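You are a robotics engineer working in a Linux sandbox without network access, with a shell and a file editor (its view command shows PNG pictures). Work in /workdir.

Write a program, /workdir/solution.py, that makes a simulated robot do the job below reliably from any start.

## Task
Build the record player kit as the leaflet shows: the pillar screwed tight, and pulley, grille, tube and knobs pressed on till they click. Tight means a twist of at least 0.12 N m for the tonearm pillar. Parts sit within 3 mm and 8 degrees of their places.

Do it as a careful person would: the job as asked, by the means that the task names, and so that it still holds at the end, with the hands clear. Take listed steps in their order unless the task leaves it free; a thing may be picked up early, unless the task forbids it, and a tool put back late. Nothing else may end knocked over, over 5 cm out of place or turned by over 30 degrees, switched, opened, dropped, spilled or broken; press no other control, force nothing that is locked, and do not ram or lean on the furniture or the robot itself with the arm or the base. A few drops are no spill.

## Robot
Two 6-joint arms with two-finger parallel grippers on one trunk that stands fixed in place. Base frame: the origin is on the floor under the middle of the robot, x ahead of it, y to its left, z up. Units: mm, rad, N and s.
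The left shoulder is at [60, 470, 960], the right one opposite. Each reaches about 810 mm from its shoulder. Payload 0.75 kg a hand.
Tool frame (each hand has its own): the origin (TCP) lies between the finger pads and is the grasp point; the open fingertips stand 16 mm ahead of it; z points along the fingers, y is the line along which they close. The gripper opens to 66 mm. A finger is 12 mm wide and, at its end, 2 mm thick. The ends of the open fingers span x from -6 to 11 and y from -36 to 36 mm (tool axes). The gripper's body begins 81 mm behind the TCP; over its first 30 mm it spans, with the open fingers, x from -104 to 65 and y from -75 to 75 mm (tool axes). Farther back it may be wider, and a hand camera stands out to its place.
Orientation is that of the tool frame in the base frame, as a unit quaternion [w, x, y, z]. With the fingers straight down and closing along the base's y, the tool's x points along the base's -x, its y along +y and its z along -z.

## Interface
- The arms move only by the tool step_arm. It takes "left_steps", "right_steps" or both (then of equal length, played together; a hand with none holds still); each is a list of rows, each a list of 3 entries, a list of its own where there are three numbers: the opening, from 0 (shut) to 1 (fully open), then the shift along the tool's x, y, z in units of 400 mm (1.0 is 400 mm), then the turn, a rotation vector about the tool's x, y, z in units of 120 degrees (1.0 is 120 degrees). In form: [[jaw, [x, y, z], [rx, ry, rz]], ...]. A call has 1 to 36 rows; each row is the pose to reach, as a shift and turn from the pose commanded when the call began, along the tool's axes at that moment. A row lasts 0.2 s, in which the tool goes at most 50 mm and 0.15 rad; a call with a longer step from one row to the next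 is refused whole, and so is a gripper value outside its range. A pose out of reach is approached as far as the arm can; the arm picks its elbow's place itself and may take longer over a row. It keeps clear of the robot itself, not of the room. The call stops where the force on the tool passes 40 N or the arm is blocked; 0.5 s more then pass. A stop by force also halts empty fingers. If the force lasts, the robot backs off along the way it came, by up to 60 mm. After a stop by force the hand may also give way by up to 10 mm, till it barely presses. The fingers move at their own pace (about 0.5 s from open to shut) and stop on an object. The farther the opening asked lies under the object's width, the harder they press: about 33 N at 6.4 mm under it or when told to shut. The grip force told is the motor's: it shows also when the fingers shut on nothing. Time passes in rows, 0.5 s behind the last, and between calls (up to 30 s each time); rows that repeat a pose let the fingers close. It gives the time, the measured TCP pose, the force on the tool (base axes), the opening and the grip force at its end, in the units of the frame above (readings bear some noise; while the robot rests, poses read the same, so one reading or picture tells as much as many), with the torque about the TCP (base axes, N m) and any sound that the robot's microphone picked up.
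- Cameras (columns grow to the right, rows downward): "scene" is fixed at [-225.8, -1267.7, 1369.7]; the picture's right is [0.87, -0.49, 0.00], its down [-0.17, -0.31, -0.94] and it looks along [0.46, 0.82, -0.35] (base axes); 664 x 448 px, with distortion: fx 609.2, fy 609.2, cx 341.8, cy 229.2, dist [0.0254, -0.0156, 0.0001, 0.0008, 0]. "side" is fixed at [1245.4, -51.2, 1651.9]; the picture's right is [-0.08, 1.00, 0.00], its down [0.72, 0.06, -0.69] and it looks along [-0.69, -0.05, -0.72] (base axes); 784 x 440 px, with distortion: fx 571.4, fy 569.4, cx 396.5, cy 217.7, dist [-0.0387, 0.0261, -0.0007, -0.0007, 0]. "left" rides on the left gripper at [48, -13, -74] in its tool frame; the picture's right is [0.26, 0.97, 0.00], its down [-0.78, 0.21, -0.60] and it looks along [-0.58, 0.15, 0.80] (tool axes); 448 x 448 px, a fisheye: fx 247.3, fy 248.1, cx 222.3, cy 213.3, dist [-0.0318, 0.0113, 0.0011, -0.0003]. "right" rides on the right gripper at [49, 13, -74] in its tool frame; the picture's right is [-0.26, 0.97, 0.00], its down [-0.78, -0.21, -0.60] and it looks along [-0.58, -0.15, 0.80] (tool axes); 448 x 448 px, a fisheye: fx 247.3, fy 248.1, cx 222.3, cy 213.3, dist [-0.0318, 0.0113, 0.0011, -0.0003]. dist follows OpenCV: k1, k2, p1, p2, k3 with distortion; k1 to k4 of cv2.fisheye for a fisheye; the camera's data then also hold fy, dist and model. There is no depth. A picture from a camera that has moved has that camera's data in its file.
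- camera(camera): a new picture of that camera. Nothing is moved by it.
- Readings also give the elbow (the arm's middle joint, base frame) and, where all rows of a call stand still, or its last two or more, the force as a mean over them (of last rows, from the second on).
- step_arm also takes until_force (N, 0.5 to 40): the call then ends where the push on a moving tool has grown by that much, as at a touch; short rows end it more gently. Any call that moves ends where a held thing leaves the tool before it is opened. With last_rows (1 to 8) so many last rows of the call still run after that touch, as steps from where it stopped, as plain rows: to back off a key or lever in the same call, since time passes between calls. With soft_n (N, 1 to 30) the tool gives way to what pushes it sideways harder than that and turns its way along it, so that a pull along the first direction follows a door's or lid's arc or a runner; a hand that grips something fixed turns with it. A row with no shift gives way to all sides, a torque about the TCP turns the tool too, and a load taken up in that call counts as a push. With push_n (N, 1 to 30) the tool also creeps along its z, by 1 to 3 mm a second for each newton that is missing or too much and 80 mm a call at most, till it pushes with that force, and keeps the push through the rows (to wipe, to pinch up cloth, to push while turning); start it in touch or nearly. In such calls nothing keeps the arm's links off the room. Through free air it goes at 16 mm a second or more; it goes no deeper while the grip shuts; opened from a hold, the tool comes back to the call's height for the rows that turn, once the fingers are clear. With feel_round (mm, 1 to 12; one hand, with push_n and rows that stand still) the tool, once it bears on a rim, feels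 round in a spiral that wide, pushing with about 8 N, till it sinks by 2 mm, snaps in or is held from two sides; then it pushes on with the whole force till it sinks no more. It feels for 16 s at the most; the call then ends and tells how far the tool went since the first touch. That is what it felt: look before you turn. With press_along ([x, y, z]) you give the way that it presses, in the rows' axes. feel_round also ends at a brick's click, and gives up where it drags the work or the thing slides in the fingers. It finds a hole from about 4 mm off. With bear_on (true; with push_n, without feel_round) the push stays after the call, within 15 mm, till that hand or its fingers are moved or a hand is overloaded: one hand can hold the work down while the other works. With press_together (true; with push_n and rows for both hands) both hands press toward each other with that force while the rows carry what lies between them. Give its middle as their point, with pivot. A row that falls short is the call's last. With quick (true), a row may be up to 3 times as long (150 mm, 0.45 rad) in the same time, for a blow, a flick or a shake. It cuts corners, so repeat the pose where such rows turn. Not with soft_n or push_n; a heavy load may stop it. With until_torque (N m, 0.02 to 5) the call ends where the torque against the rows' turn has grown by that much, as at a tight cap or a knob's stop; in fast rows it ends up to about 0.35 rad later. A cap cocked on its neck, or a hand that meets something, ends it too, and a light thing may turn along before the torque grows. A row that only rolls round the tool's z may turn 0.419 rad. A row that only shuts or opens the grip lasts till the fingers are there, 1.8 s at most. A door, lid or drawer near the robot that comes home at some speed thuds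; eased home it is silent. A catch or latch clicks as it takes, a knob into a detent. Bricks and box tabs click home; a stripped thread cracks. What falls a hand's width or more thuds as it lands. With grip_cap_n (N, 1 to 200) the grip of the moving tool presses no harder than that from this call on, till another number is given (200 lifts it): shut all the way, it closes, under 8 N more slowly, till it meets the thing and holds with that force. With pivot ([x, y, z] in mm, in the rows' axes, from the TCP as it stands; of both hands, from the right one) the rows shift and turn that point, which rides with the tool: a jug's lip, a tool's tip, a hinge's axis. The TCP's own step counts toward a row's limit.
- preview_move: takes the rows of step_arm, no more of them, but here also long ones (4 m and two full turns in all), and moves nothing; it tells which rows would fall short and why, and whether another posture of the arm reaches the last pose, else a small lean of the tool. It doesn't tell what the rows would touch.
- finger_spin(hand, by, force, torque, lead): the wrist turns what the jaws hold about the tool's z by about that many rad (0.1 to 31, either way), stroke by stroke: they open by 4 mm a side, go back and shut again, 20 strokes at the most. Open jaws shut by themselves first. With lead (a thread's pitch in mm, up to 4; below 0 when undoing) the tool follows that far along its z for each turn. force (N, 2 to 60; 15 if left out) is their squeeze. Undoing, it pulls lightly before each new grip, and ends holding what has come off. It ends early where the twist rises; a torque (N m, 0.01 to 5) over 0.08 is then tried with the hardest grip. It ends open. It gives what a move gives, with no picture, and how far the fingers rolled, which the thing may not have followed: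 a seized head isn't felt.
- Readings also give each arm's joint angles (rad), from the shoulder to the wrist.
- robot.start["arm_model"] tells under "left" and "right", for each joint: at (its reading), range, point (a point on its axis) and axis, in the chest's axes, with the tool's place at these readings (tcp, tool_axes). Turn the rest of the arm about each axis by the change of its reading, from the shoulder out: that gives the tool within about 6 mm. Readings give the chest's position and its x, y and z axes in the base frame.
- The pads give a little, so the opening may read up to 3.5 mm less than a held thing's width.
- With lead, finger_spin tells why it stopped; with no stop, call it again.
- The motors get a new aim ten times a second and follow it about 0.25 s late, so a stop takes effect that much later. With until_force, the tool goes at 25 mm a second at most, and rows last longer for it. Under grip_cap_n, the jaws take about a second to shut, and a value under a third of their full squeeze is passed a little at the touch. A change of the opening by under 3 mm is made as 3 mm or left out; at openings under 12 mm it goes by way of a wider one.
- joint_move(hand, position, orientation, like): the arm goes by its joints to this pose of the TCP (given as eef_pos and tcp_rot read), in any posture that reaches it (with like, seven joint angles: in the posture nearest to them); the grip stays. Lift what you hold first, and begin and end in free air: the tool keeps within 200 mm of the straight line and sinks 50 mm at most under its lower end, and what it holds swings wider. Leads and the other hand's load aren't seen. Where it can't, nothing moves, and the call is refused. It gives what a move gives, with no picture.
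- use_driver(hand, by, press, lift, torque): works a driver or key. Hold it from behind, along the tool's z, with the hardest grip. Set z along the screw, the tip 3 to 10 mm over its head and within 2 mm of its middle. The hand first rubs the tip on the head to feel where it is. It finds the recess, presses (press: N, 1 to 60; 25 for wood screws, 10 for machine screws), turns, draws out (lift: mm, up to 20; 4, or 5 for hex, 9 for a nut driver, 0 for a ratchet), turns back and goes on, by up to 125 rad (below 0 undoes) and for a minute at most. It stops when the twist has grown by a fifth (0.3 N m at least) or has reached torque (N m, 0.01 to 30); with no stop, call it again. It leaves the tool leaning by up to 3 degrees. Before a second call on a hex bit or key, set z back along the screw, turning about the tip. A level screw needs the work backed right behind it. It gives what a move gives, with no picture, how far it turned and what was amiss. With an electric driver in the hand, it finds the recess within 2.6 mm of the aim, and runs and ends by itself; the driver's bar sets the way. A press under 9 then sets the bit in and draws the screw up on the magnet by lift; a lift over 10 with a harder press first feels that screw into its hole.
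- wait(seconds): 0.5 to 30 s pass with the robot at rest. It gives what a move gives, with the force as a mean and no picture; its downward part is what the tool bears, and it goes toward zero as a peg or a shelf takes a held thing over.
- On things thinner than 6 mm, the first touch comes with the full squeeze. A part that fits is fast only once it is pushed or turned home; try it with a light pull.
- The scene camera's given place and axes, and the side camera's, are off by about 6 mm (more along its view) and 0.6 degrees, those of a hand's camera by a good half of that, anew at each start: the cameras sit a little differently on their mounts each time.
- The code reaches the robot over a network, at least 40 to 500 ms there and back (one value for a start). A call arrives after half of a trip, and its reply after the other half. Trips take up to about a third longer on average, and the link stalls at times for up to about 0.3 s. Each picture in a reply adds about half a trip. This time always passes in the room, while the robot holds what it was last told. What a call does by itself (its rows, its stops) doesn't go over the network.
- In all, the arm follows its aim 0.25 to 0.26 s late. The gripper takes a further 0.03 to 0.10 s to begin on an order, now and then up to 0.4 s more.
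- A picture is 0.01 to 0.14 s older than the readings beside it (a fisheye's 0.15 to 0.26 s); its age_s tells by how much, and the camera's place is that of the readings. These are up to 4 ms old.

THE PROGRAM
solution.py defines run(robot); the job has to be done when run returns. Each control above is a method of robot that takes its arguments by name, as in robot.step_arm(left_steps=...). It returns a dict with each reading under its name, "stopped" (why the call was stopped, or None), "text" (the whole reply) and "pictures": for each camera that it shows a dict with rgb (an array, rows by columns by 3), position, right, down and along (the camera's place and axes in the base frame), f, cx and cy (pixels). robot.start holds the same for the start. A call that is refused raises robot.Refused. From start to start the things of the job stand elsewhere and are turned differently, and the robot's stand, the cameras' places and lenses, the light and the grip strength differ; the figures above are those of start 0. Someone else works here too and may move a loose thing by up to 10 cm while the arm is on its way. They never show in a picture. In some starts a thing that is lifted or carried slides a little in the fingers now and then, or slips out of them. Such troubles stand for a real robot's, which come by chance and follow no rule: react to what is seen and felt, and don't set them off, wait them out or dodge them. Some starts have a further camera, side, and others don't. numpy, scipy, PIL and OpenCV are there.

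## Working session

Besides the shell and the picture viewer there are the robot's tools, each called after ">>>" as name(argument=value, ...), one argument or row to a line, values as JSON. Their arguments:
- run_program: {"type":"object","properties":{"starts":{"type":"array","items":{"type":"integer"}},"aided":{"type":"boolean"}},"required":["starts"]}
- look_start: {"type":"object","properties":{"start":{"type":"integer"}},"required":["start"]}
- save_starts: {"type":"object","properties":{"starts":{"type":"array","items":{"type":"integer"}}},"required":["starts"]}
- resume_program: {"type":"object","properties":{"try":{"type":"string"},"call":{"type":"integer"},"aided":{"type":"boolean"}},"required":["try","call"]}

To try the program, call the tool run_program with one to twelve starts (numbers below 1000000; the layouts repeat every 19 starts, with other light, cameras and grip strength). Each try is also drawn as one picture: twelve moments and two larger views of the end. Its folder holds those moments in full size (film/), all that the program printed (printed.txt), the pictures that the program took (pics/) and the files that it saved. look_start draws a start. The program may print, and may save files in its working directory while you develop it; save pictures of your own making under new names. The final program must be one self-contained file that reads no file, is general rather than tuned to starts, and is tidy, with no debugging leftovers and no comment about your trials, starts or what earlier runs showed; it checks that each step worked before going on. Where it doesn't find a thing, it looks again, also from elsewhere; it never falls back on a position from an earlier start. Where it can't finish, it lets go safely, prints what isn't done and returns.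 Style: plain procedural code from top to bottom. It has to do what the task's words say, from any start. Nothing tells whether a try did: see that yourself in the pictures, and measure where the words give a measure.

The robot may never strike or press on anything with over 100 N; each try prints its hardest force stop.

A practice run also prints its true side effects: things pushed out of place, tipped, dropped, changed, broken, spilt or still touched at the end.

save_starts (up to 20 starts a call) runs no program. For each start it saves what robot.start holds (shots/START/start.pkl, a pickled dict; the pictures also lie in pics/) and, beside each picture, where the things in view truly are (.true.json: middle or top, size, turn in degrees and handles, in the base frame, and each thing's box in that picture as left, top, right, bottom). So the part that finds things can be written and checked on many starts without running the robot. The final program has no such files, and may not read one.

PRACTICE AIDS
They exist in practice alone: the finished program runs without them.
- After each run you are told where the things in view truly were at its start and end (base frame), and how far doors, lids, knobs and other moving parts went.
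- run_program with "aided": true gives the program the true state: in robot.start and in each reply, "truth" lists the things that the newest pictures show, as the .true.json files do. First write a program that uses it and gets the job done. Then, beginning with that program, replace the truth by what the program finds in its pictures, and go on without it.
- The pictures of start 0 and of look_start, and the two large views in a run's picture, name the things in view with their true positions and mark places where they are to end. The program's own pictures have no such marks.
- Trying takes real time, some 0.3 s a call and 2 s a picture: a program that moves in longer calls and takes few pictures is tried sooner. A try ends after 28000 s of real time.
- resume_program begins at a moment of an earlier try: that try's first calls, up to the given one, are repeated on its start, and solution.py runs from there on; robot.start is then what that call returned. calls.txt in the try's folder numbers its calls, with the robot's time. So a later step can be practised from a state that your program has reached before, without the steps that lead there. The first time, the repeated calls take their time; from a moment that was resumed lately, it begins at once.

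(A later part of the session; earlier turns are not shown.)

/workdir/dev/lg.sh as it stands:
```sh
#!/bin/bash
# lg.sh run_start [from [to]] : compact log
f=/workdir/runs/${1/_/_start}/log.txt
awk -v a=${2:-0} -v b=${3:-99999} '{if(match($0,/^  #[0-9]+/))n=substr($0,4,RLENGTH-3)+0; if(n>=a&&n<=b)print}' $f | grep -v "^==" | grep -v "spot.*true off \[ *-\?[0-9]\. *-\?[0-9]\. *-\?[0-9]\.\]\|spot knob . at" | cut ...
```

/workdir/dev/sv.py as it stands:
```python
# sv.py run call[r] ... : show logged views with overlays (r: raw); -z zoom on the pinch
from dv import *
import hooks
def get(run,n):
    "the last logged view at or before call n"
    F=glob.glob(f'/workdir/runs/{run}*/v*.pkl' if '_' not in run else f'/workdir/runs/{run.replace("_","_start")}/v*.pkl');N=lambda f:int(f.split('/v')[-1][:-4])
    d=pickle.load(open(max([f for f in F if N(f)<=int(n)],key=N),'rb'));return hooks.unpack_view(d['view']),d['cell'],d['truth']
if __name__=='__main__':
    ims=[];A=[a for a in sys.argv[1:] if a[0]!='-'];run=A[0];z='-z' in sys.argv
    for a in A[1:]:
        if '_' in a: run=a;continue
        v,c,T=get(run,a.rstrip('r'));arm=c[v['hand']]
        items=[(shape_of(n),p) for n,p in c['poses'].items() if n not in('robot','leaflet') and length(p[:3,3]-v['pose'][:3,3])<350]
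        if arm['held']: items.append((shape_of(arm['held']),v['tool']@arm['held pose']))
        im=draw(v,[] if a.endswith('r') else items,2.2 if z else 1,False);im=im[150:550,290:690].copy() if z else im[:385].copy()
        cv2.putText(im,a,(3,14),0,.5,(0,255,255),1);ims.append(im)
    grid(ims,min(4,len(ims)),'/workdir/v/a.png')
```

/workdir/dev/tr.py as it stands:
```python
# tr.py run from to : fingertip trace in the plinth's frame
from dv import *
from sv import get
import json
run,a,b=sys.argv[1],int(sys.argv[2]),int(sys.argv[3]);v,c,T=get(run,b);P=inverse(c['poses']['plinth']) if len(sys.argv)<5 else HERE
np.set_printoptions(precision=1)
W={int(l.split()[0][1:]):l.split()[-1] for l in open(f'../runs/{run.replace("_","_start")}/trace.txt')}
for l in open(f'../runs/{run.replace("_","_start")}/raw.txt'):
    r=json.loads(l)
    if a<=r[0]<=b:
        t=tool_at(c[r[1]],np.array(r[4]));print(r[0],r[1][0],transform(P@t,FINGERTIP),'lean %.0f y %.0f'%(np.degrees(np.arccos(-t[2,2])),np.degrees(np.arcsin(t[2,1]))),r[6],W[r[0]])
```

>>> run_program(
  starts=[5700,5701,5702,5703,5704,5705,5706,5707,5709,5713,5716,1918],
  aided=true,
)

```text
start 5700: the program ran to its end; ended at 1825 s after 1136 calls; force stops 1, the hardest at 54 N; side effects: none; picture: runs/039_start5700/film.png
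truly, at the start (base frame, mm): player plinth middle [550.0, 70.0, 772.0], turned -90.0 degrees; brass bearing bush middle [514.0, 237.0, 752.0], turned -27.0 degrees; small motor middle [443.0, 231.0, 755.0], turned -3.0 degrees; rubber idler wheel middle [511.0, -314.0, 751.0], turned -91.0 degrees; drive hub middle [447.0, 339.0, 770.0], turned 48.0 degrees; turntable platter middle [600.0, 380.0, 765.0], turned 0.0 degrees; singles adapter middle [440.0, -333.0, 751.0], turned -90.0 degrees; forked arm rest middle [590.0, -210.0, 782.0], turned -90.0 degrees; tonearm middle [547.0, -145.0, 764.0], turned -90.0 degrees; counterweight middle [519.0, -92.0, 749.0], turned -11.0 degrees; pickup cartridge middle [569.0, -262.0, 758.0], turned -180.0 degrees; small speaker middle [724.0, -314.0, 755.0], turned 152.0 degrees; motor pulley middle [623.0, -220.0, 753.0], turned 31.0 degrees; tonearm pillar middle [690.0, -221.0, 757.0], turned 114.0 degrees; speaker grille middle [590.0, -333.0, 753.0], turned -90.0 degrees; amplifier tube middle [681.0, -155.0, 756.0], turned 51.0 degrees
truly, at the end (base frame, mm): player plinth middle [347.0, -71.0, 772.0], turned -99.0 degrees; small motor middle [327.0, 37.0, 781.0], turned 70.0 degrees; rubber idler wheel middle [344.0, 22.0, 798.0], turned 64.0 degrees; drive hub middle [355.0, -17.0, 800.0], turned -166.0 degrees; turntable platter middle [355.0, -17.0, 812.0], turned 89.0 degrees; singles adapter middle [354.0, -17.0, 823.0], turned -153.0 degrees; forked arm rest middle [312.0, -122.0, 802.0], turned -99.0 degrees; tonearm middle [478.0, -229.0, 764.0], turned -66.0 degrees; counterweight middle [518.0, -94.0, 749.0], turned -10.0 degrees; pickup cartridge middle [540.0, -313.0, 757.0], turned -157.0 degrees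; small speaker middle [724.0, -314.0, 755.0], turned 152.0 degrees; motor pulley middle [327.0, 37.0, 797.0], turned 52.0 degrees; tonearm pillar middle [400.0, -135.0, 804.0], turned -105.0 degrees; speaker grille middle [593.0, -384.0, 753.0], turned -66.0 degrees; amplifier tube middle [607.0, -179.0, 757.0], turned 71.0 degrees; ribbed knob middle [312.0, -256.0, 749.0], turned 138.0 degrees

start 5701: the program ran to its end; ended at 1578 s after 1126 calls; force stops 1, the hardest at 40 N; side effects: none; picture: runs/039_start5701/film.png
truly, at the start (base frame, mm): player plinth middle [551.0, -15.0, 772.0], turned -90.0 degrees; brass bearing bush middle [410.0, 390.0, 759.0], turned -152.0 degrees; small motor middle [556.0, 434.0, 755.0], turned -178.0 degrees; rubber idler wheel middle [515.0, -433.0, 751.0], turned -90.0 degrees; drive hub middle [398.0, 285.0, 765.0], turned 103.0 degrees; turntable platter middle [600.0, 280.0, 765.0], turned 0.0 degrees; singles adapter middle [503.0, -321.0, 753.0], turned 2.0 degrees; forked arm rest middle [590.0, -310.0, 782.0], turned -90.0 degrees; tonearm middle [547.0, -245.0, 764.0], turned -90.0 degrees; counterweight middle [628.0, -355.0, 758.0], turned -59.0 degrees; pickup cartridge middle [632.0, -304.0, 758.0], turned -6.0 degrees; small speaker middle [718.0, -395.0, 751.0], turned 104.0 degrees; motor pulley middle [716.0, -342.0, 747.0], turned 20.0 degrees; tonearm pillar middle [537.0, -372.0, 757.0], turned -173.0 degrees; speaker grille middle [590.0, -433.0, 753.0], turned -90.0 degrees; amplifier tube middle [720.0, -254.0, 750.0], turned 2.0 degrees
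truly, at the end (base frame, mm): player plinth middle [342.0, -47.0, 772.0], turned -81.0 degrees; brass bearing bush middle [333.0, 8.0, 777.0], turned 173.0 degrees; small motor middle [290.0, 51.0, 781.0], turned -121.0 degrees; rubber idler wheel middle [311.0, 42.0, 798.0], turned 105.0 degrees; drive hub middle [333.0, 8.0, 800.0], turned -55.0 degrees; turntable platter middle [333.0, 9.0, 812.0], turned -54.0 degrees; singles adapter middle [333.0, 9.0, 823.0], turned -46.0 degrees; forked arm rest middle [323.0, -105.0, 802.0], turned -81.0 degrees; tonearm middle [547.0, -245.0, 764.0], turned -90.0 degrees; counterweight middle [627.0, -353.0, 758.0], turned -59.0 degrees; pickup cartridge middle [632.0, -304.0, 758.0], turned -6.0 degrees; small speaker middle [718.0, -395.0, 751.0], turned 104.0 degrees; motor pulley middle [290.0, 51.0, 797.0], turned 156.0 degrees; tonearm pillar middle [412.0, -92.0, 804.0], turned -118.0 degrees; speaker grille middle [590.0, -433.0, 753.0], turned -90.0 degrees; amplifier tube middle [720.0, -254.0, 750.0], turned 2.0 degrees

start 5702: the program ran to its end; ended at 2963 s after 2233 calls; force stops 0; side effects: none; picture: runs/039_start5702/film.png
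truly, at the start (base frame, mm): player plinth middle [546.0, 12.0, 772.0], turned 3.0 degrees; brass bearing bush middle [477.0, 347.0, 759.0], turned -25.0 degrees; small motor middle [476.0, 216.0, 766.0], turned 113.0 degrees; rubber idler wheel middle [515.0, -433.0, 751.0], turned -90.0 degrees; drive hub middle [489.0, 291.0, 770.0], turned -36.0 degrees; turntable platter middle [611.0, 277.0, 765.0], turned 1.0 degrees; singles adapter middle [440.0, -433.0, 751.0], turned -90.0 degrees; forked arm rest middle [590.0, -310.0, 782.0], turned -90.0 degrees; tonearm middle [547.0, -245.0, 764.0], turned -90.0 degrees; counterweight middle [678.0, -169.0, 752.0], turned 128.0 degrees; pickup cartridge middle [540.0, -376.0, 758.0], turned -85.0 degrees; small speaker middle [724.0, -432.0, 751.0], turned -73.0 degrees; motor pulley middle [680.0, -227.0, 753.0], turned 7.0 degrees; tonearm pillar middle [556.0, -158.0, 751.0], turned -72.0 degrees; speaker grille middle [590.0, -433.0, 753.0], turned -90.0 degrees; amplifier tube middle [628.0, -367.0, 757.0], turned -37.0 degrees
truly, at the end (base frame, mm): player plinth middle [356.0, -55.0, 772.0], turned -2.0 degrees; brass bearing bush middle [301.0, -53.0, 777.0], turned -63.0 degrees; small motor middle [250.0, -86.0, 781.0], turned -29.0 degrees; rubber idler wheel middle [263.0, -69.0, 798.0], turned -65.0 degrees; drive hub middle [301.0, -53.0, 800.0], turned 178.0 degrees; turntable platter middle [301.0, -53.0, 812.0], turned 9.0 degrees; singles adapter middle [301.0, -53.0, 822.0], turned -51.0 degrees; forked arm rest middle [410.0, -85.0, 802.0], turned 180.0 degrees; tonearm middle [412.0, -48.0, 832.0], turned -2.0 degrees; counterweight middle [438.0, 30.0, 793.0], turned 156.0 degrees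; pickup cartridge middle [409.0, -131.0, 833.0], turned -1.0 degrees; small speaker middle [471.0, 14.0, 778.0], turned -68.0 degrees; motor pulley middle [250.0, -86.0, 797.0], turned -113.0 degrees; tonearm pillar middle [414.0, 5.0, 804.0], turned -92.0 degrees; speaker grille middle [471.0, 13.0, 788.0], turned -10.0 degrees; amplifier tube middle [468.0, -54.0, 804.0], turned 168.0 degrees

start 5703: the program ran to its end; ended at 1683 s after 1261 calls; force stops 1, the hardest at 40 N; side effects: none; picture: runs/039_start5703/film.png
truly, at the start (base frame, mm): player plinth middle [550.0, -26.0, 772.0], turned -92.0 degrees; brass bearing bush middle [506.0, 451.0, 753.0], turned 101.0 degrees; small motor middle [369.0, 361.0, 755.0], turned 51.0 degrees; rubber idler wheel middle [722.0, -399.0, 745.0], turned 37.0 degrees; drive hub middle [470.0, 236.0, 770.0], turned -71.0 degrees; turntable platter middle [600.0, 280.0, 765.0], turned 0.0 degrees; singles adapter middle [410.0, -387.0, 751.0], turned 113.0 degrees; forked arm rest middle [590.0, -310.0, 782.0], turned -90.0 degrees; tonearm middle [547.0, -245.0, 764.0], turned -90.0 degrees; counterweight middle [553.0, -190.0, 752.0], turned -98.0 degrees; pickup cartridge middle [535.0, -361.0, 758.0], turned 10.0 degrees; small speaker middle [652.0, -392.0, 757.0], turned -10.0 degrees; motor pulley middle [520.0, -279.0, 753.0], turned 34.0 degrees; tonearm pillar middle [718.0, -289.0, 751.0], turned -1.0 degrees; speaker grille middle [564.0, -425.0, 753.0], turned 117.0 degrees; amplifier tube middle [705.0, -341.0, 755.0], turned -30.0 degrees
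truly, at the end (base frame, mm): player plinth middle [350.0, -429.0, 775.0], turned -158.0 degrees; brass bearing bush middle [401.0, -408.0, 781.0], turned -44.0 degrees; small motor middle [433.0, -356.0, 784.0], turned -49.0 degrees; rubber idler wheel middle [428.0, -378.0, 802.0], turned 107.0 degrees; drive hub middle [399.0, -406.0, 804.0], turned -155.0 degrees; turntable platter middle [398.0, -405.0, 816.0], turned -107.0 degrees; singles adapter middle [398.0, -405.0, 826.0], turned 88.0 degrees; forked arm rest middle [288.0, -422.0, 804.0], turned -158.0 degrees; tonearm middle [527.0, -479.0, 758.0], turned -13.0 degrees; counterweight middle [190.0, -459.0, 752.0], turned 112.0 degrees; pickup cartridge middle [551.0, -540.0, 760.0], turned 62.0 degrees; small speaker middle [683.0, -498.0, 757.0], turned 32.0 degrees; motor pulley middle [433.0, -356.0, 800.0], turned 12.0 degrees; tonearm pillar middle [321.0, -506.0, 809.0], turned -150.0 degrees; speaker grille middle [640.0, -582.0, 753.0], turned 162.0 degrees; amplifier tube middle [711.0, -389.0, 751.0], turned 121.0 degrees

start 5704: the program ran to its end; ended at 1628 s after 1256 calls; force stops 3, the hardest at 42 N; side effects: none; picture: runs/039_start5704/film.png
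truly, at the start (base frame, mm): player plinth middle [482.0, 3.0, 772.0], turned -170.0 degrees; brass bearing bush middle [442.0, 506.0, 753.0], turned -71.0 degrees; small motor middle [480.0, 176.0, 755.0], turned -7.0 degrees; rubber idler wheel middle [515.0, -383.0, 751.0], turned -90.0 degrees; drive hub middle [370.0, 351.0, 765.0], turned -109.0 degrees; turntable platter middle [600.0, 330.0, 765.0], turned 0.0 degrees; singles adapter middle [444.0, -404.0, 751.0], turned -160.0 degrees; forked arm rest middle [590.0, -260.0, 782.0], turned -90.0 degrees; tonearm middle [547.0, -195.0, 764.0], turned -90.0 degrees; counterweight middle [550.0, -256.0, 758.0], turned -177.0 degrees; pickup cartridge middle [535.0, -319.0, 758.0], turned 159.0 degrees; small speaker middle [665.0, -383.0, 758.0], turned -90.0 degrees; motor pulley middle [564.0, -156.0, 747.0], turned 104.0 degrees; tonearm pillar middle [582.0, -353.0, 770.0], turned 9.0 degrees; speaker grille middle [590.0, -383.0, 753.0], turned -90.0 degrees; amplifier tube middle [760.0, -392.0, 751.0], turned -41.0 degrees
truly, at the end (base frame, mm): player plinth middle [467.0, 126.0, 772.0], turned 140.0 degrees; brass bearing bush middle [509.0, 90.0, 777.0], turned -143.0 degrees; small motor middle [570.0, 86.0, 781.0], turned -100.0 degrees; rubber idler wheel middle [549.0, 80.0, 798.0], turned 1.0 degrees; drive hub middle [508.0, 89.0, 801.0], turned -15.0 degrees; turntable platter middle [507.0, 88.0, 813.0], turned 161.0 degrees; singles adapter middle [507.0, 87.0, 823.0], turned -130.0 degrees; forked arm rest middle [443.0, 183.0, 802.0], turned 140.0 degrees; tonearm middle [547.0, -195.0, 764.0], turned -90.0 degrees; counterweight middle [550.0, -256.0, 758.0], turned -177.0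 degrees; pickup cartridge middle [535.0, -319.0, 758.0], turned 159.0 degrees; small speaker middle [665.0, -383.0, 758.0], turned -90.0 degrees; motor pulley middle [570.0, 86.0, 797.0], turned 59.0 degrees; tonearm pillar middle [385.0, 113.0, 804.0], turned -77.0 degrees; speaker grille middle [590.0, -383.0, 753.0], turned -90.0 degrees; amplifier tube middle [760.0, -392.0, 751.0], turned -41.0 degrees

start 5705: the program ran to its end; ended at 1374 s after 943 calls; force stops 0; side effects: none; picture: runs/039_start5705/film.png
truly, at the start (base frame, mm): player plinth middle [550.0, 70.0, 772.0], turned -90.0 degrees; brass bearing bush middle [459.0, 518.0, 752.0], turned -168.0 degrees; small motor middle [502.0, 236.0, 762.0], turned -7.0 degrees; rubber idler wheel middle [535.0, -300.0, 751.0], turned -173.0 degrees; drive hub middle [470.0, 341.0, 770.0], turned -14.0 degrees; turntable platter middle [600.0, 380.0, 765.0], turned 0.0 degrees; singles adapter middle [410.0, -137.0, 751.0], turned 149.0 degrees; forked arm rest middle [590.0, -210.0, 782.0], turned -90.0 degrees; tonearm middle [547.0, -145.0, 764.0], turned -90.0 degrees; counterweight middle [547.0, -257.0, 758.0], turned -143.0 degrees; pickup cartridge middle [630.0, -226.0, 758.0], turned -53.0 degrees; small speaker middle [665.0, -333.0, 758.0], turned -90.0 degrees; motor pulley middle [719.0, -236.0, 747.0], turned -138.0 degrees; tonearm pillar middle [678.0, -231.0, 757.0], turned 24.0 degrees; speaker grille middle [590.0, -333.0, 753.0], turned -90.0 degrees; amplifier tube middle [682.0, -167.0, 757.0], turned 141.0 degrees
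truly, at the end (base frame, mm): player plinth middle [296.0, 44.0, 772.0], turned -90.0 degrees; brass bearing bush middle [296.0, 100.0, 777.0], turned -133.0 degrees; small motor middle [260.0, 148.0, 781.0], turned -66.0 degrees; rubber idler wheel middle [535.0, -300.0, 751.0], turned -173.0 degrees; drive hub middle [470.0, 341.0, 770.0], turned -14.0 degrees; turntable platter middle [600.0, 380.0, 765.0], turned 0.0 degrees; singles adapter middle [410.0, -137.0, 751.0], turned 149.0 degrees; forked arm rest middle [590.0, -210.0, 782.0], turned -90.0 degrees; tonearm middle [547.0, -145.0, 764.0], turned -90.0 degrees; counterweight middle [545.0, -258.0, 758.0], turned -143.0 degrees; pickup cartridge middle [622.0, -215.0, 754.0], turned -52.0 degrees; small speaker middle [665.0, -333.0, 758.0], turned -90.0 degrees; motor pulley middle [260.0, 148.0, 797.0], turned -71.0 degrees; tonearm pillar middle [665.0, -237.0, 757.0], turned -92.0 degrees; speaker grille middle [590.0, -333.0, 753.0], turned -90.0 degrees; amplifier tube middle [681.0, -168.0, 757.0], turned -140.0 degrees

start 5706: the program ran to its end; ended at 1666 s after 1175 calls; force stops 3, the hardest at 42 N; side effects: none; picture: runs/039_start5706/film.png
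truly, at the start (base frame, mm): player plinth middle [479.0, -19.0, 772.0], turned 167.0 degrees; brass bearing bush middle [470.0, 212.0, 759.0], turned -88.0 degrees; small motor middle [413.0, 131.0, 755.0], turned -136.0 degrees; rubber idler wheel middle [515.0, -433.0, 751.0], turned -90.0 degrees; drive hub middle [462.0, 326.0, 770.0], turned 166.0 degrees; turntable platter middle [600.0, 280.0, 765.0], turned 0.0 degrees; singles adapter middle [412.0, -236.0, 751.0], turned 78.0 degrees; forked arm rest middle [590.0, -310.0, 782.0], turned -90.0 degrees; tonearm middle [547.0, -245.0, 764.0], turned -90.0 degrees; counterweight middle [650.0, -337.0, 758.0], turned 140.0 degrees; pickup cartridge middle [541.0, -364.0, 758.0], turned -115.0 degrees; small speaker middle [674.0, -406.0, 758.0], turned 21.0 degrees; motor pulley middle [714.0, -333.0, 747.0], turned 89.0 degrees; tonearm pillar middle [636.0, -295.0, 757.0], turned -79.0 degrees; speaker grille middle [590.0, -433.0, 753.0], turned -90.0 degrees; amplifier tube middle [743.0, -289.0, 751.0], turned 168.0 degrees
truly, at the end (base frame, mm): player plinth middle [416.0, -26.0, 772.0], turned 150.0 degrees; brass bearing bush middle [463.0, -54.0, 777.0], turned 61.0 degrees; small motor middle [525.0, -48.0, 781.0], turned -12.0 degrees; rubber idler wheel middle [504.0, -57.0, 798.0], turned -14.0 degrees; drive hub middle [464.0, -54.0, 800.0], turned 70.0 degrees; turntable platter middle [286.0, 235.0, 745.0], turned -157.0 degrees; singles adapter middle [412.0, -236.0, 751.0], turned 78.0 degrees; forked arm rest middle [590.0, -310.0, 782.0], turned -90.0 degrees; tonearm middle [547.0, -245.0, 764.0], turned -90.0 degrees; counterweight middle [650.0, -337.0, 758.0], turned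 140.0 degrees; pickup cartridge middle [541.0, -364.0, 758.0], turned -115.0 degrees; small speaker middle [674.0, -406.0, 758.0], turned 21.0 degrees; motor pulley middle [525.0, -48.0, 797.0], turned -170.0 degrees; tonearm pillar middle [636.0, -295.0, 758.0], turned -79.0 degrees; speaker grille middle [590.0, -433.0, 753.0], turned -90.0 degrees; amplifier tube middle [743.0, -289.0, 751.0], turned 168.0 degrees

start 5707: the program ran to its end; ended at 2279 s after 1524 calls; force stops 0; side effects: none; picture: runs/039_start5707/film.png
truly, at the start (base frame, mm): player plinth middle [476.0, -34.0, 772.0], turned -174.0 degrees; brass bearing bush middle [502.0, 162.0, 759.0], turned 85.0 degrees; small motor middle [363.0, 219.0, 755.0], turned 101.0 degrees; rubber idler wheel middle [725.0, -335.0, 745.0], turned -46.0 degrees; drive hub middle [356.0, 308.0, 762.0], turned -52.0 degrees; turntable platter middle [600.0, 280.0, 765.0], turned 0.0 degrees; singles adapter middle [405.0, -467.0, 750.0], turned -104.0 degrees; forked arm rest middle [590.0, -310.0, 782.0], turned -90.0 degrees; tonearm middle [547.0, -245.0, 764.0], turned -90.0 degrees; counterweight middle [687.0, -255.0, 758.0], turned -56.0 degrees; pickup cartridge middle [705.0, -152.0, 748.0], turned 15.0 degrees; small speaker middle [665.0, -433.0, 758.0], turned -90.0 degrees; motor pulley middle [538.0, -382.0, 753.0], turned 32.0 degrees; tonearm pillar middle [626.0, -290.0, 757.0], turned -139.0 degrees; speaker grille middle [590.0, -433.0, 753.0], turned -90.0 degrees; amplifier tube middle [629.0, -359.0, 756.0], turned -168.0 degrees
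truly, at the end (base frame, mm): player plinth middle [360.0, -42.0, 772.0], turned -170.0 degrees; brass bearing bush middle [414.0, -33.0, 777.0], turned -3.0 degrees; small motor middle [457.0, 12.0, 781.0], turned -143.0 degrees; rubber idler wheel middle [447.0, -9.0, 798.0], turned 28.0 degrees; drive hub middle [414.0, -32.0, 800.0], turned 48.0 degrees; turntable platter middle [414.0, -32.0, 812.0], turned 40.0 degrees; singles adapter middle [414.0, -32.0, 822.0], turned -65.0 degrees; forked arm rest middle [300.0, -23.0, 802.0], turned -169.0 degrees; tonearm middle [306.0, -60.0, 832.0], turned -169.0 degrees; counterweight middle [320.0, -140.0, 832.0], turned 11.0 degrees; pickup cartridge middle [290.0, 22.0, 833.0], turned 11.0 degrees; small speaker middle [262.0, -131.0, 778.0], turned -34.0 degrees; motor pulley middle [457.0, 12.0, 797.0], turned -95.0 degrees; tonearm pillar middle [316.0, -112.0, 804.0], turned -95.0 degrees; speaker grille middle [261.0, -131.0, 788.0], turned -49.0 degrees; amplifier tube middle [250.0, -65.0, 804.0], turned -52.0 degrees

start 5709: the program ran to its end; ended at 1694 s after 1152 calls; force stops 1, the hardest at 40 N; side effects: none; picture: runs/039_start5709/film.png
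truly, at the start (base frame, mm): player plinth middle [531.0, 69.0, 772.0], turned 79.0 degrees; brass bearing bush middle [460.0, 477.0, 759.0], turned 145.0 degrees; small motor middle [407.0, 334.0, 766.0], turned -122.0 degrees; rubber idler wheel middle [515.0, -333.0, 751.0], turned -90.0 degrees; drive hub middle [436.0, 401.0, 777.0], turned -87.0 degrees; turntable platter middle [595.0, 409.0, 765.0], turned 3.0 degrees; singles adapter middle [423.0, -332.0, 751.0], turned -1.0 degrees; forked arm rest middle [590.0, -210.0, 782.0], turned -90.0 degrees; tonearm middle [547.0, -145.0, 764.0], turned -90.0 degrees; counterweight middle [693.0, -136.0, 758.0], turned -15.0 degrees; pickup cartridge middle [590.0, -270.0, 760.0], turned -90.0 degrees; small speaker middle [693.0, -325.0, 758.0], turned 1.0 degrees; motor pulley middle [554.0, -258.0, 753.0], turned -18.0 degrees; tonearm pillar middle [720.0, -186.0, 752.0], turned -38.0 degrees; speaker grille middle [577.0, -324.0, 753.0], turned 8.0 degrees; amplifier tube middle [756.0, -258.0, 751.0], turned -171.0 degrees
truly, at the end (base frame, mm): player plinth middle [396.0, 22.0, 772.0], turned 49.0 degrees; brass bearing bush middle [360.0, -19.0, 777.0], turned 63.0 degrees; small motor middle [354.0, -81.0, 781.0], turned 177.0 degrees; rubber idler wheel middle [349.0, -58.0, 798.0], turned 31.0 degrees; drive hub middle [361.0, -19.0, 800.0], turned -162.0 degrees; turntable platter middle [361.0, -19.0, 812.0], turned -176.0 degrees; singles adapter middle [361.0, -18.0, 822.0], turned 20.0 degrees; forked arm rest middle [454.0, 44.0, 802.0], turned -131.0 degrees; tonearm middle [547.0, -145.0, 764.0], turned -90.0 degrees; counterweight middle [691.0, -135.0, 758.0], turned -15.0 degrees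; pickup cartridge middle [590.0, -270.0, 760.0], turned -90.0 degrees; small speaker middle [693.0, -325.0, 758.0], turned 1.0 degrees; motor pulley middle [354.0, -81.0, 797.0], turned 82.0 degrees; tonearm pillar middle [386.0, 104.0, 804.0], turned -131.0 degrees; speaker grille middle [577.0, -324.0, 753.0], turned 8.0 degrees; amplifier tube middle [756.0, -258.0, 751.0], turned -171.0 degrees

start 5713: the program ran to its end; ended at 2864 s after 1532 calls; force stops 0; side effects: none; picture: runs/039_start5713/film.png
truly, at the start (base frame, mm): player plinth middle [551.0, -20.0, 772.0], turned -91.0 degrees; brass bearing bush middle [458.0, 223.0, 763.0], turned 174.0 degrees; small motor middle [471.0, 321.0, 766.0], turned 93.0 degrees; rubber idler wheel middle [508.0, -307.0, 754.0], turned 53.0 degrees; drive hub middle [409.0, 335.0, 776.0], turned 88.0 degrees; turntable platter middle [598.0, 299.0, 765.0], turned -4.0 degrees; singles adapter middle [504.0, -374.0, 751.0], turned -132.0 degrees; forked arm rest middle [590.0, -310.0, 782.0], turned -90.0 degrees; tonearm middle [547.0, -245.0, 764.0], turned -90.0 degrees; counterweight middle [569.0, -183.0, 749.0], turned -6.0 degrees; pickup cartridge middle [740.0, -317.0, 748.0], turned -29.0 degrees; small speaker middle [717.0, -438.0, 755.0], turned -46.0 degrees; motor pulley middle [631.0, -339.0, 753.0], turned 99.0 degrees; tonearm pillar middle [625.0, -288.0, 757.0], turned 143.0 degrees; speaker grille middle [614.0, -414.0, 753.0], turned 148.0 degrees; amplifier tube middle [744.0, -374.0, 751.0], turned 179.0 degrees
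truly, at the end (base frame, mm): player plinth middle [287.0, -46.0, 772.0], turned -91.0 degrees; brass bearing bush middle [288.0, 10.0, 777.0], turned 109.0 degrees; small motor middle [253.0, 61.0, 781.0], turned 57.0 degrees; rubber idler wheel middle [272.0, 46.0, 798.0], turned 161.0 degrees; drive hub middle [288.0, 9.0, 800.0], turned 107.0 degrees; turntable platter middle [288.0, 9.0, 812.0], turned 29.0 degrees; singles adapter middle [288.0, 9.0, 822.0], turned -60.0 degrees; forked arm rest middle [258.0, -100.0, 802.0], turned -92.0 degrees; tonearm middle [295.0, -100.0, 832.0], turned -92.0 degrees; counterweight middle [377.0, -103.0, 832.0], turned -92.0 degrees; pickup cartridge middle [212.0, -98.0, 833.0], turned 89.0 degrees; small speaker middle [356.0, -159.0, 778.0], turned 101.0 degrees; motor pulley middle [253.0, 61.0, 797.0], turned -132.0 degrees; tonearm pillar middle [348.0, -102.0, 804.0], turned 30.0 degrees; speaker grille middle [357.0, -159.0, 788.0], turned -147.0 degrees; amplifier tube middle [290.0, -158.0, 804.0], turned -45.0 degrees

start 5716: the program ran to its end; ended at 2007 s after 1342 calls; force stops 1, the hardest at 40 N; side effects: none; picture: runs/039_start5716/film.png
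truly, at the start (base frame, mm): player plinth middle [550.0, 20.0, 772.0], turned -90.0 degrees; brass bearing bush middle [409.0, 432.0, 759.0], turned -11.0 degrees; small motor middle [410.0, 179.0, 755.0], turned 13.0 degrees; rubber idler wheel middle [521.0, -357.0, 751.0], turned 85.0 degrees; drive hub middle [473.0, 302.0, 770.0], turned 91.0 degrees; turntable platter middle [595.0, 323.0, 765.0], turned -3.0 degrees; singles adapter middle [465.0, -373.0, 751.0], turned -29.0 degrees; forked arm rest middle [590.0, -260.0, 782.0], turned -90.0 degrees; tonearm middle [547.0, -195.0, 764.0], turned -90.0 degrees; counterweight middle [695.0, -148.0, 752.0], turned -158.0 degrees; pickup cartridge middle [552.0, -249.0, 758.0], turned -11.0 degrees; small speaker middle [665.0, -383.0, 758.0], turned -90.0 degrees; motor pulley middle [626.0, -149.0, 747.0], turned 178.0 degrees; tonearm pillar middle [677.0, -237.0, 757.0], turned -74.0 degrees; speaker grille middle [590.0, -383.0, 753.0], turned -90.0 degrees; amplifier tube middle [678.0, -284.0, 757.0], turned 180.0 degrees
truly, at the end (base frame, mm): player plinth middle [321.0, -29.0, 772.0], turned -103.0 degrees; brass bearing bush middle [333.0, 25.0, 777.0], turned -79.0 degrees; small motor middle [310.0, 81.0, 781.0], turned -122.0 degrees; rubber idler wheel middle [326.0, 64.0, 798.0], turned 49.0 degrees; drive hub middle [334.0, 24.0, 800.0], turned 23.0 degrees; turntable platter middle [334.0, 24.0, 812.0], turned -30.0 degrees; singles adapter middle [334.0, 25.0, 822.0], turned -64.0 degrees; forked arm rest middle [281.0, -76.0, 802.0], turned -103.0 degrees; tonearm middle [557.0, -189.0, 764.0], turned -92.0 degrees; counterweight middle [695.0, -148.0, 752.0], turned -158.0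 degrees; pickup cartridge middle [547.0, -240.0, 754.0], turned -6.0 degrees; small speaker middle [667.0, -381.0, 758.0], turned -93.0 degrees; motor pulley middle [310.0, 81.0, 797.0], turned 75.0 degrees; tonearm pillar middle [368.0, -97.0, 804.0], turned -82.0 degrees; speaker grille middle [592.0, -378.0, 753.0], turned -93.0 degrees; amplifier tube middle [684.0, -284.0, 757.0], turned -104.0 degrees

start 1918: the program ran to its end; ended at 1184 s after 851 calls; force stops 7, the hardest at 60 N; side effects: none; picture: runs/039_start1918/film.png
truly, at the start (base frame, mm): player plinth middle [506.0, -33.0, 772.0], turned 176.0 degrees; brass bearing bush middle [693.0, 166.0, 759.0], turned 160.0 degrees; small motor middle [488.0, 169.0, 766.0], turned 123.0 degrees; rubber idler wheel middle [510.0, -407.0, 751.0], turned -174.0 degrees; drive hub middle [449.0, 287.0, 777.0], turned -91.0 degrees; turntable platter middle [609.0, 284.0, 765.0], turned -1.0 degrees; singles adapter middle [440.0, -433.0, 751.0], turned -90.0 degrees; forked arm rest middle [590.0, -310.0, 782.0], turned -90.0 degrees; tonearm middle [547.0, -245.0, 764.0], turned -90.0 degrees; counterweight middle [679.0, -241.0, 758.0], turned 114.0 degrees; pickup cartridge middle [677.0, -286.0, 758.0], turned -11.0 degrees; small speaker middle [665.0, -433.0, 758.0], turned -90.0 degrees; motor pulley middle [555.0, -333.0, 753.0], turned 177.0 degrees; tonearm pillar middle [549.0, -292.0, 757.0], turned 2.0 degrees; speaker grille middle [590.0, -433.0, 753.0], turned -90.0 degrees; amplifier tube middle [691.0, -330.0, 757.0], turned -113.0 degrees
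truly, at the end (base frame, mm): player plinth middle [499.0, -47.0, 772.0], turned 171.0 degrees; brass bearing bush middle [553.0, -56.0, 785.0], turned 93.0 degrees; small motor middle [609.0, -28.0, 781.0], turned -21.0 degrees; rubber idler wheel middle [510.0, -407.0, 751.0], turned -174.0 degrees; drive hub middle [449.0, 287.0, 777.0], turned -91.0 degrees; turntable platter middle [609.0, 284.0, 765.0], turned -1.0 degrees; singles adapter middle [440.0, -433.0, 751.0], turned -90.0 degrees; forked arm rest middle [590.0, -310.0, 782.0], turned -90.0 degrees; tonearm middle [547.0, -245.0, 764.0], turned -90.0 degrees; counterweight middle [679.0, -241.0, 758.0], turned 114.0 degrees; pickup cartridge middle [677.0, -286.0, 758.0], turned -11.0 degrees; small speaker middle [665.0, -433.0, 758.0], turned -90.0 degrees; motor pulley middle [555.0, -333.0, 753.0], turned 177.0 degrees; tonearm pillar middle [549.0, -292.0, 757.0], turned 2.0 degrees; speaker grille middle [590.0, -433.0, 753.0], turned -90.0 degrees; amplifier tube middle [691.0, -330.0, 757.0], turned -113.0 degrees
```

```bash
cd /workdir && python3 dev/sum.py $(ls runs | tail -1 | cut -c1-3)
```

```text
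1918 L18 bush: call 850, clock 1180, cpu 121, real 1513 | 181:spot hub t135 true off [-135 725 9] t0; 194:spot grille t21 true off [140 -715 -22] t0; 207:fingers missed the plinth; 223:fingers missed the plinth; 238:fingers missed the plinth; 253:fingers missed the plinth; 270:fingers missed the plinth; 287:motor is not where it was; 536:FORCESTOP; 594:FORCESTOP; 633:FORCESTOP; 665:FORCESTOP; 702:FORCESTOP; 735:FORCESTOP; 769:FORCESTOP; Not done: bush, pulley, idler, hub, plat | picks {'motor': 3, 'bush': 3} | off {'bush': ([-2.0, -1.0, 12.0], 14)}
5700 L0 pillar: call 1135, clock 1818, cpu 117, real 3075 | 222:motor is not where it was; 922:fingers missed the pillar; 950:fingers missed the pillar; 1002:fingers missed the pillar; 1053:plinth is not where it was; 1054:FORCESTOP; 1055:pillar is not held as it should be; 1117:fingers missed the pillar; Not done: pillar, tonearm, counterweight | picks {'motor': 2, 'pillar': 3} | off {}
5701 L1 pillar: call 1125, clock 1571, cpu 116, real 2902 | 781:fingers missed the pillar; 824:fingers missed the pillar; 942:fingers missed the pillar; 994:plinth is not where it was; 995:FORCESTOP; 996:pillar is not held as it should be; 1054:fingers missed the pillar; 1101:fingers missed the pillar; Not done: pillar, tonearm, counterweight | picks {} | off {}
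5702 L2 counterweight: call 2231, clock 2959, cpu 216, real 5185 | 1029:tube is not where it was; 1396:inspect knob 2 NOT SEEN None; 1405:inspect knob 2 NOT SEEN None; 1479:inspect knob 2 NOT SEEN None; 1488:inspect knob 2 NOT SEEN None; 1710:inspect counterweight NOT SEEN; 1719:inspect counterweight NOT SEEN; 1778:inspect counterweight NOT SEEN; 1787:inspect counterweight NOT SEEN; 1841:spot counterweight t0 true off [57 0 4] t17; 1883:inspect counterweight NOT SEEN; 1892:inspect counterweight NOT SEEN; 1920:counterweight is not held as it should be; 1963:inspect tonearm NOT SEEN; 1972:inspect tonearm NOT SEEN; 2023:spot counterweight t89 true off [13 -4 -1] t11; 2066:counterweight is not where it was; 2082:inspect counterweight NOT SEEN; 2136:spot counterweight NOT FOUND; 2195:spot cartridge NOT FOUND; 2232:spot counterweight t69 true off [-175 -204 28] t11; Not done: counterweight, cartridge | picks {'tonearm': 2, 'counterweight': 6, 'tube': 3, 'knob 2': 4} | off {'counterweight': ([24.0, -1.0, -39.0], 11)}
5703 L3 pillar: call 1259, clock 1677, cpu 139, real 3521 | 169:fingers missed the counterweight; 895:fingers missed the pillar; 1037:fingers missed the pillar; 1157:fingers missed the pillar; 1209:plinth is not where it was; 1210:FORCESTOP; 1214:pillar is not held as it should be; 1228:plinth doesn't show; 1242:plinth doesn't show; 1257:plinth doesn't show; Not done: pillar, tonearm, counterweight | picks {'bush': 2, 'pillar': 3} | off {}
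5704 L4 platter: call 1254, clock 1623, cpu 119, real 2569 | 267:bush is not held as it should be; 404:FORCESTOP; 447:FORCESTOP; 885:fingers missed the pillar; 933:fingers missed the pillar; 1004:fingers missed the pillar; 1054:plinth is not where it was; 1055:FORCESTOP; 1081:plinth is not where it was; 1092:plinth doesn't show; 1106:plinth doesn't show; 1121:plinth doesn't show; 1135:plinth doesn't show; 1150:plinth doesn't show; 1164:plinth doesn't show; 1180:plinth doesn't show; 1195:plinth doesn't show; 1209:plinth doesn't show; 1223:plinth doesn't show; 1237:plinth doesn't show; 1251:plinth doesn't show; Not done: platter, pillar, tonearm, coun | picks {'bush': 3} | off {}
5705 L5 pulley: call 942, clock 1371, cpu 148, real 1667 | 131:spot idler t0 true off [10 7 -0] t0; 143:spot cartridge t0 true off [4 11 0] t0; 170:spot grille t0 true off [10 8 -0] t0; 206:spot pulley NOT FOUND; 206:spot speaker t0 true off [10 10 0] t0; 218:spot tube t90 true off [-1 16 1] t91; 339:spot pulley t1 true off [8 10 -1] t0; 384:motor is not where it was; 514:fingers missed the pulley; 594:spot pulley t1 true off [6 12 -1] t0; 619:fingers missed the pulley; 723:spot pulley t1 true off [8 10 -0] t0; 771:inspect pulley NOT SEEN; 780:inspect pulley NOT SEEN; Not done: pulley, idler, hub, platter, a | picks {'motor': 2, 'pulley': 6} | off {}
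5706 L6 platter: call 1174, clock 1662, cpu 203, real 2212 | 129:spot platter t1 true off [-11 10 -1] t0; 142:spot bush t0 true off [-11 9 -0] t0; 154:spot hub t44 true off [-14 7 -0] t44; 154:spot grille t1 true off [5 10 0] t0; 154:spot rest t0 true off [2 11 1] t0; 154:spot pulley t88 true off [2 13 0] t90; 154:spot speaker t0 true off [4 12 0] t2; 154:spot tube t90 true off [2 14 0] t92; 167:spot pillar t90 true off [2 12 -1] t90; 167:spot counterweight t89 true off [4 12 -0] t63; 167:fingers missed the plinth; 200:FORCESTOP; 200:fingers missed the plinth; 251:fingers missed the motor; 273:fingers missed the motor; 342:fingers missed the motor; 602:FORCESTOP; 774:FORCESTOP; 920:platter can't reach its seat as it is held; 978:spot platter t0 true off [-11 2 -0] t0; 991:platter can't reach its seat as it is held; 1028:spot platter t2 true off [-10 3 -3] t0; 1042:platter can't reach its seat as it is held; 1089:spot platter t1 true off [-10 3 -1] t0; 1102:platter can't reach its seat as it is held; 1149:spot platter t1 true off [-11 3 -0] t0; 1162:platter can't reach its seat as it is held; Not done: platter, adapter, rest, pillar | picks {'motor': 5, 'pulley': 2, 'platter': 6} | off {}
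5707 L7 platter: call 1522, clock 2273, cpu 157, real 3913 | 295:bush is not held as it should be; The record player is built. | picks {'bush': 2, 'hub': 2, 'cartridge': 3} | off {'cartridge': ([3.0, -1.0, 0.0], 1)}
5709 L9 pillar: call 1151, clock 1690, cpu 106, real 2928 | 815:fingers missed the pillar; 881:fingers missed the pillar; 928:fingers missed the pillar; 976:FORCESTOP; 1023:fingers missed the pillar; 1106:fingers missed the pillar; 1132:fingers missed the pillar; Not done: pillar, tonearm, counterweight | picks {} | off {}
5713 L13 platter: call 1530, clock 2858, cpu 154, real 4639 | 489:fingers missed the hub; 676:fingers missed the rest; The record player is built. | picks {'hub': 2, 'rest': 2, 'cartridge': 3, 'speaker': 2} | off {}
5716 L16 pillar: call 1341, clock 2000, cpu 123, real 3680 | 223:FORCESTOP; 955:fingers missed the pillar; 1026:fingers missed the pillar; 1077:fingers missed the pillar; 1127:plinth is not where it was; 1128:FORCESTOP; 1129:pillar is not held as it should be; 1226:fingers missed the pillar; 1320:fingers missed the pillar; Not done: pillar, tonearm, counterweight | picks {'pulley': 4} | off {}
```

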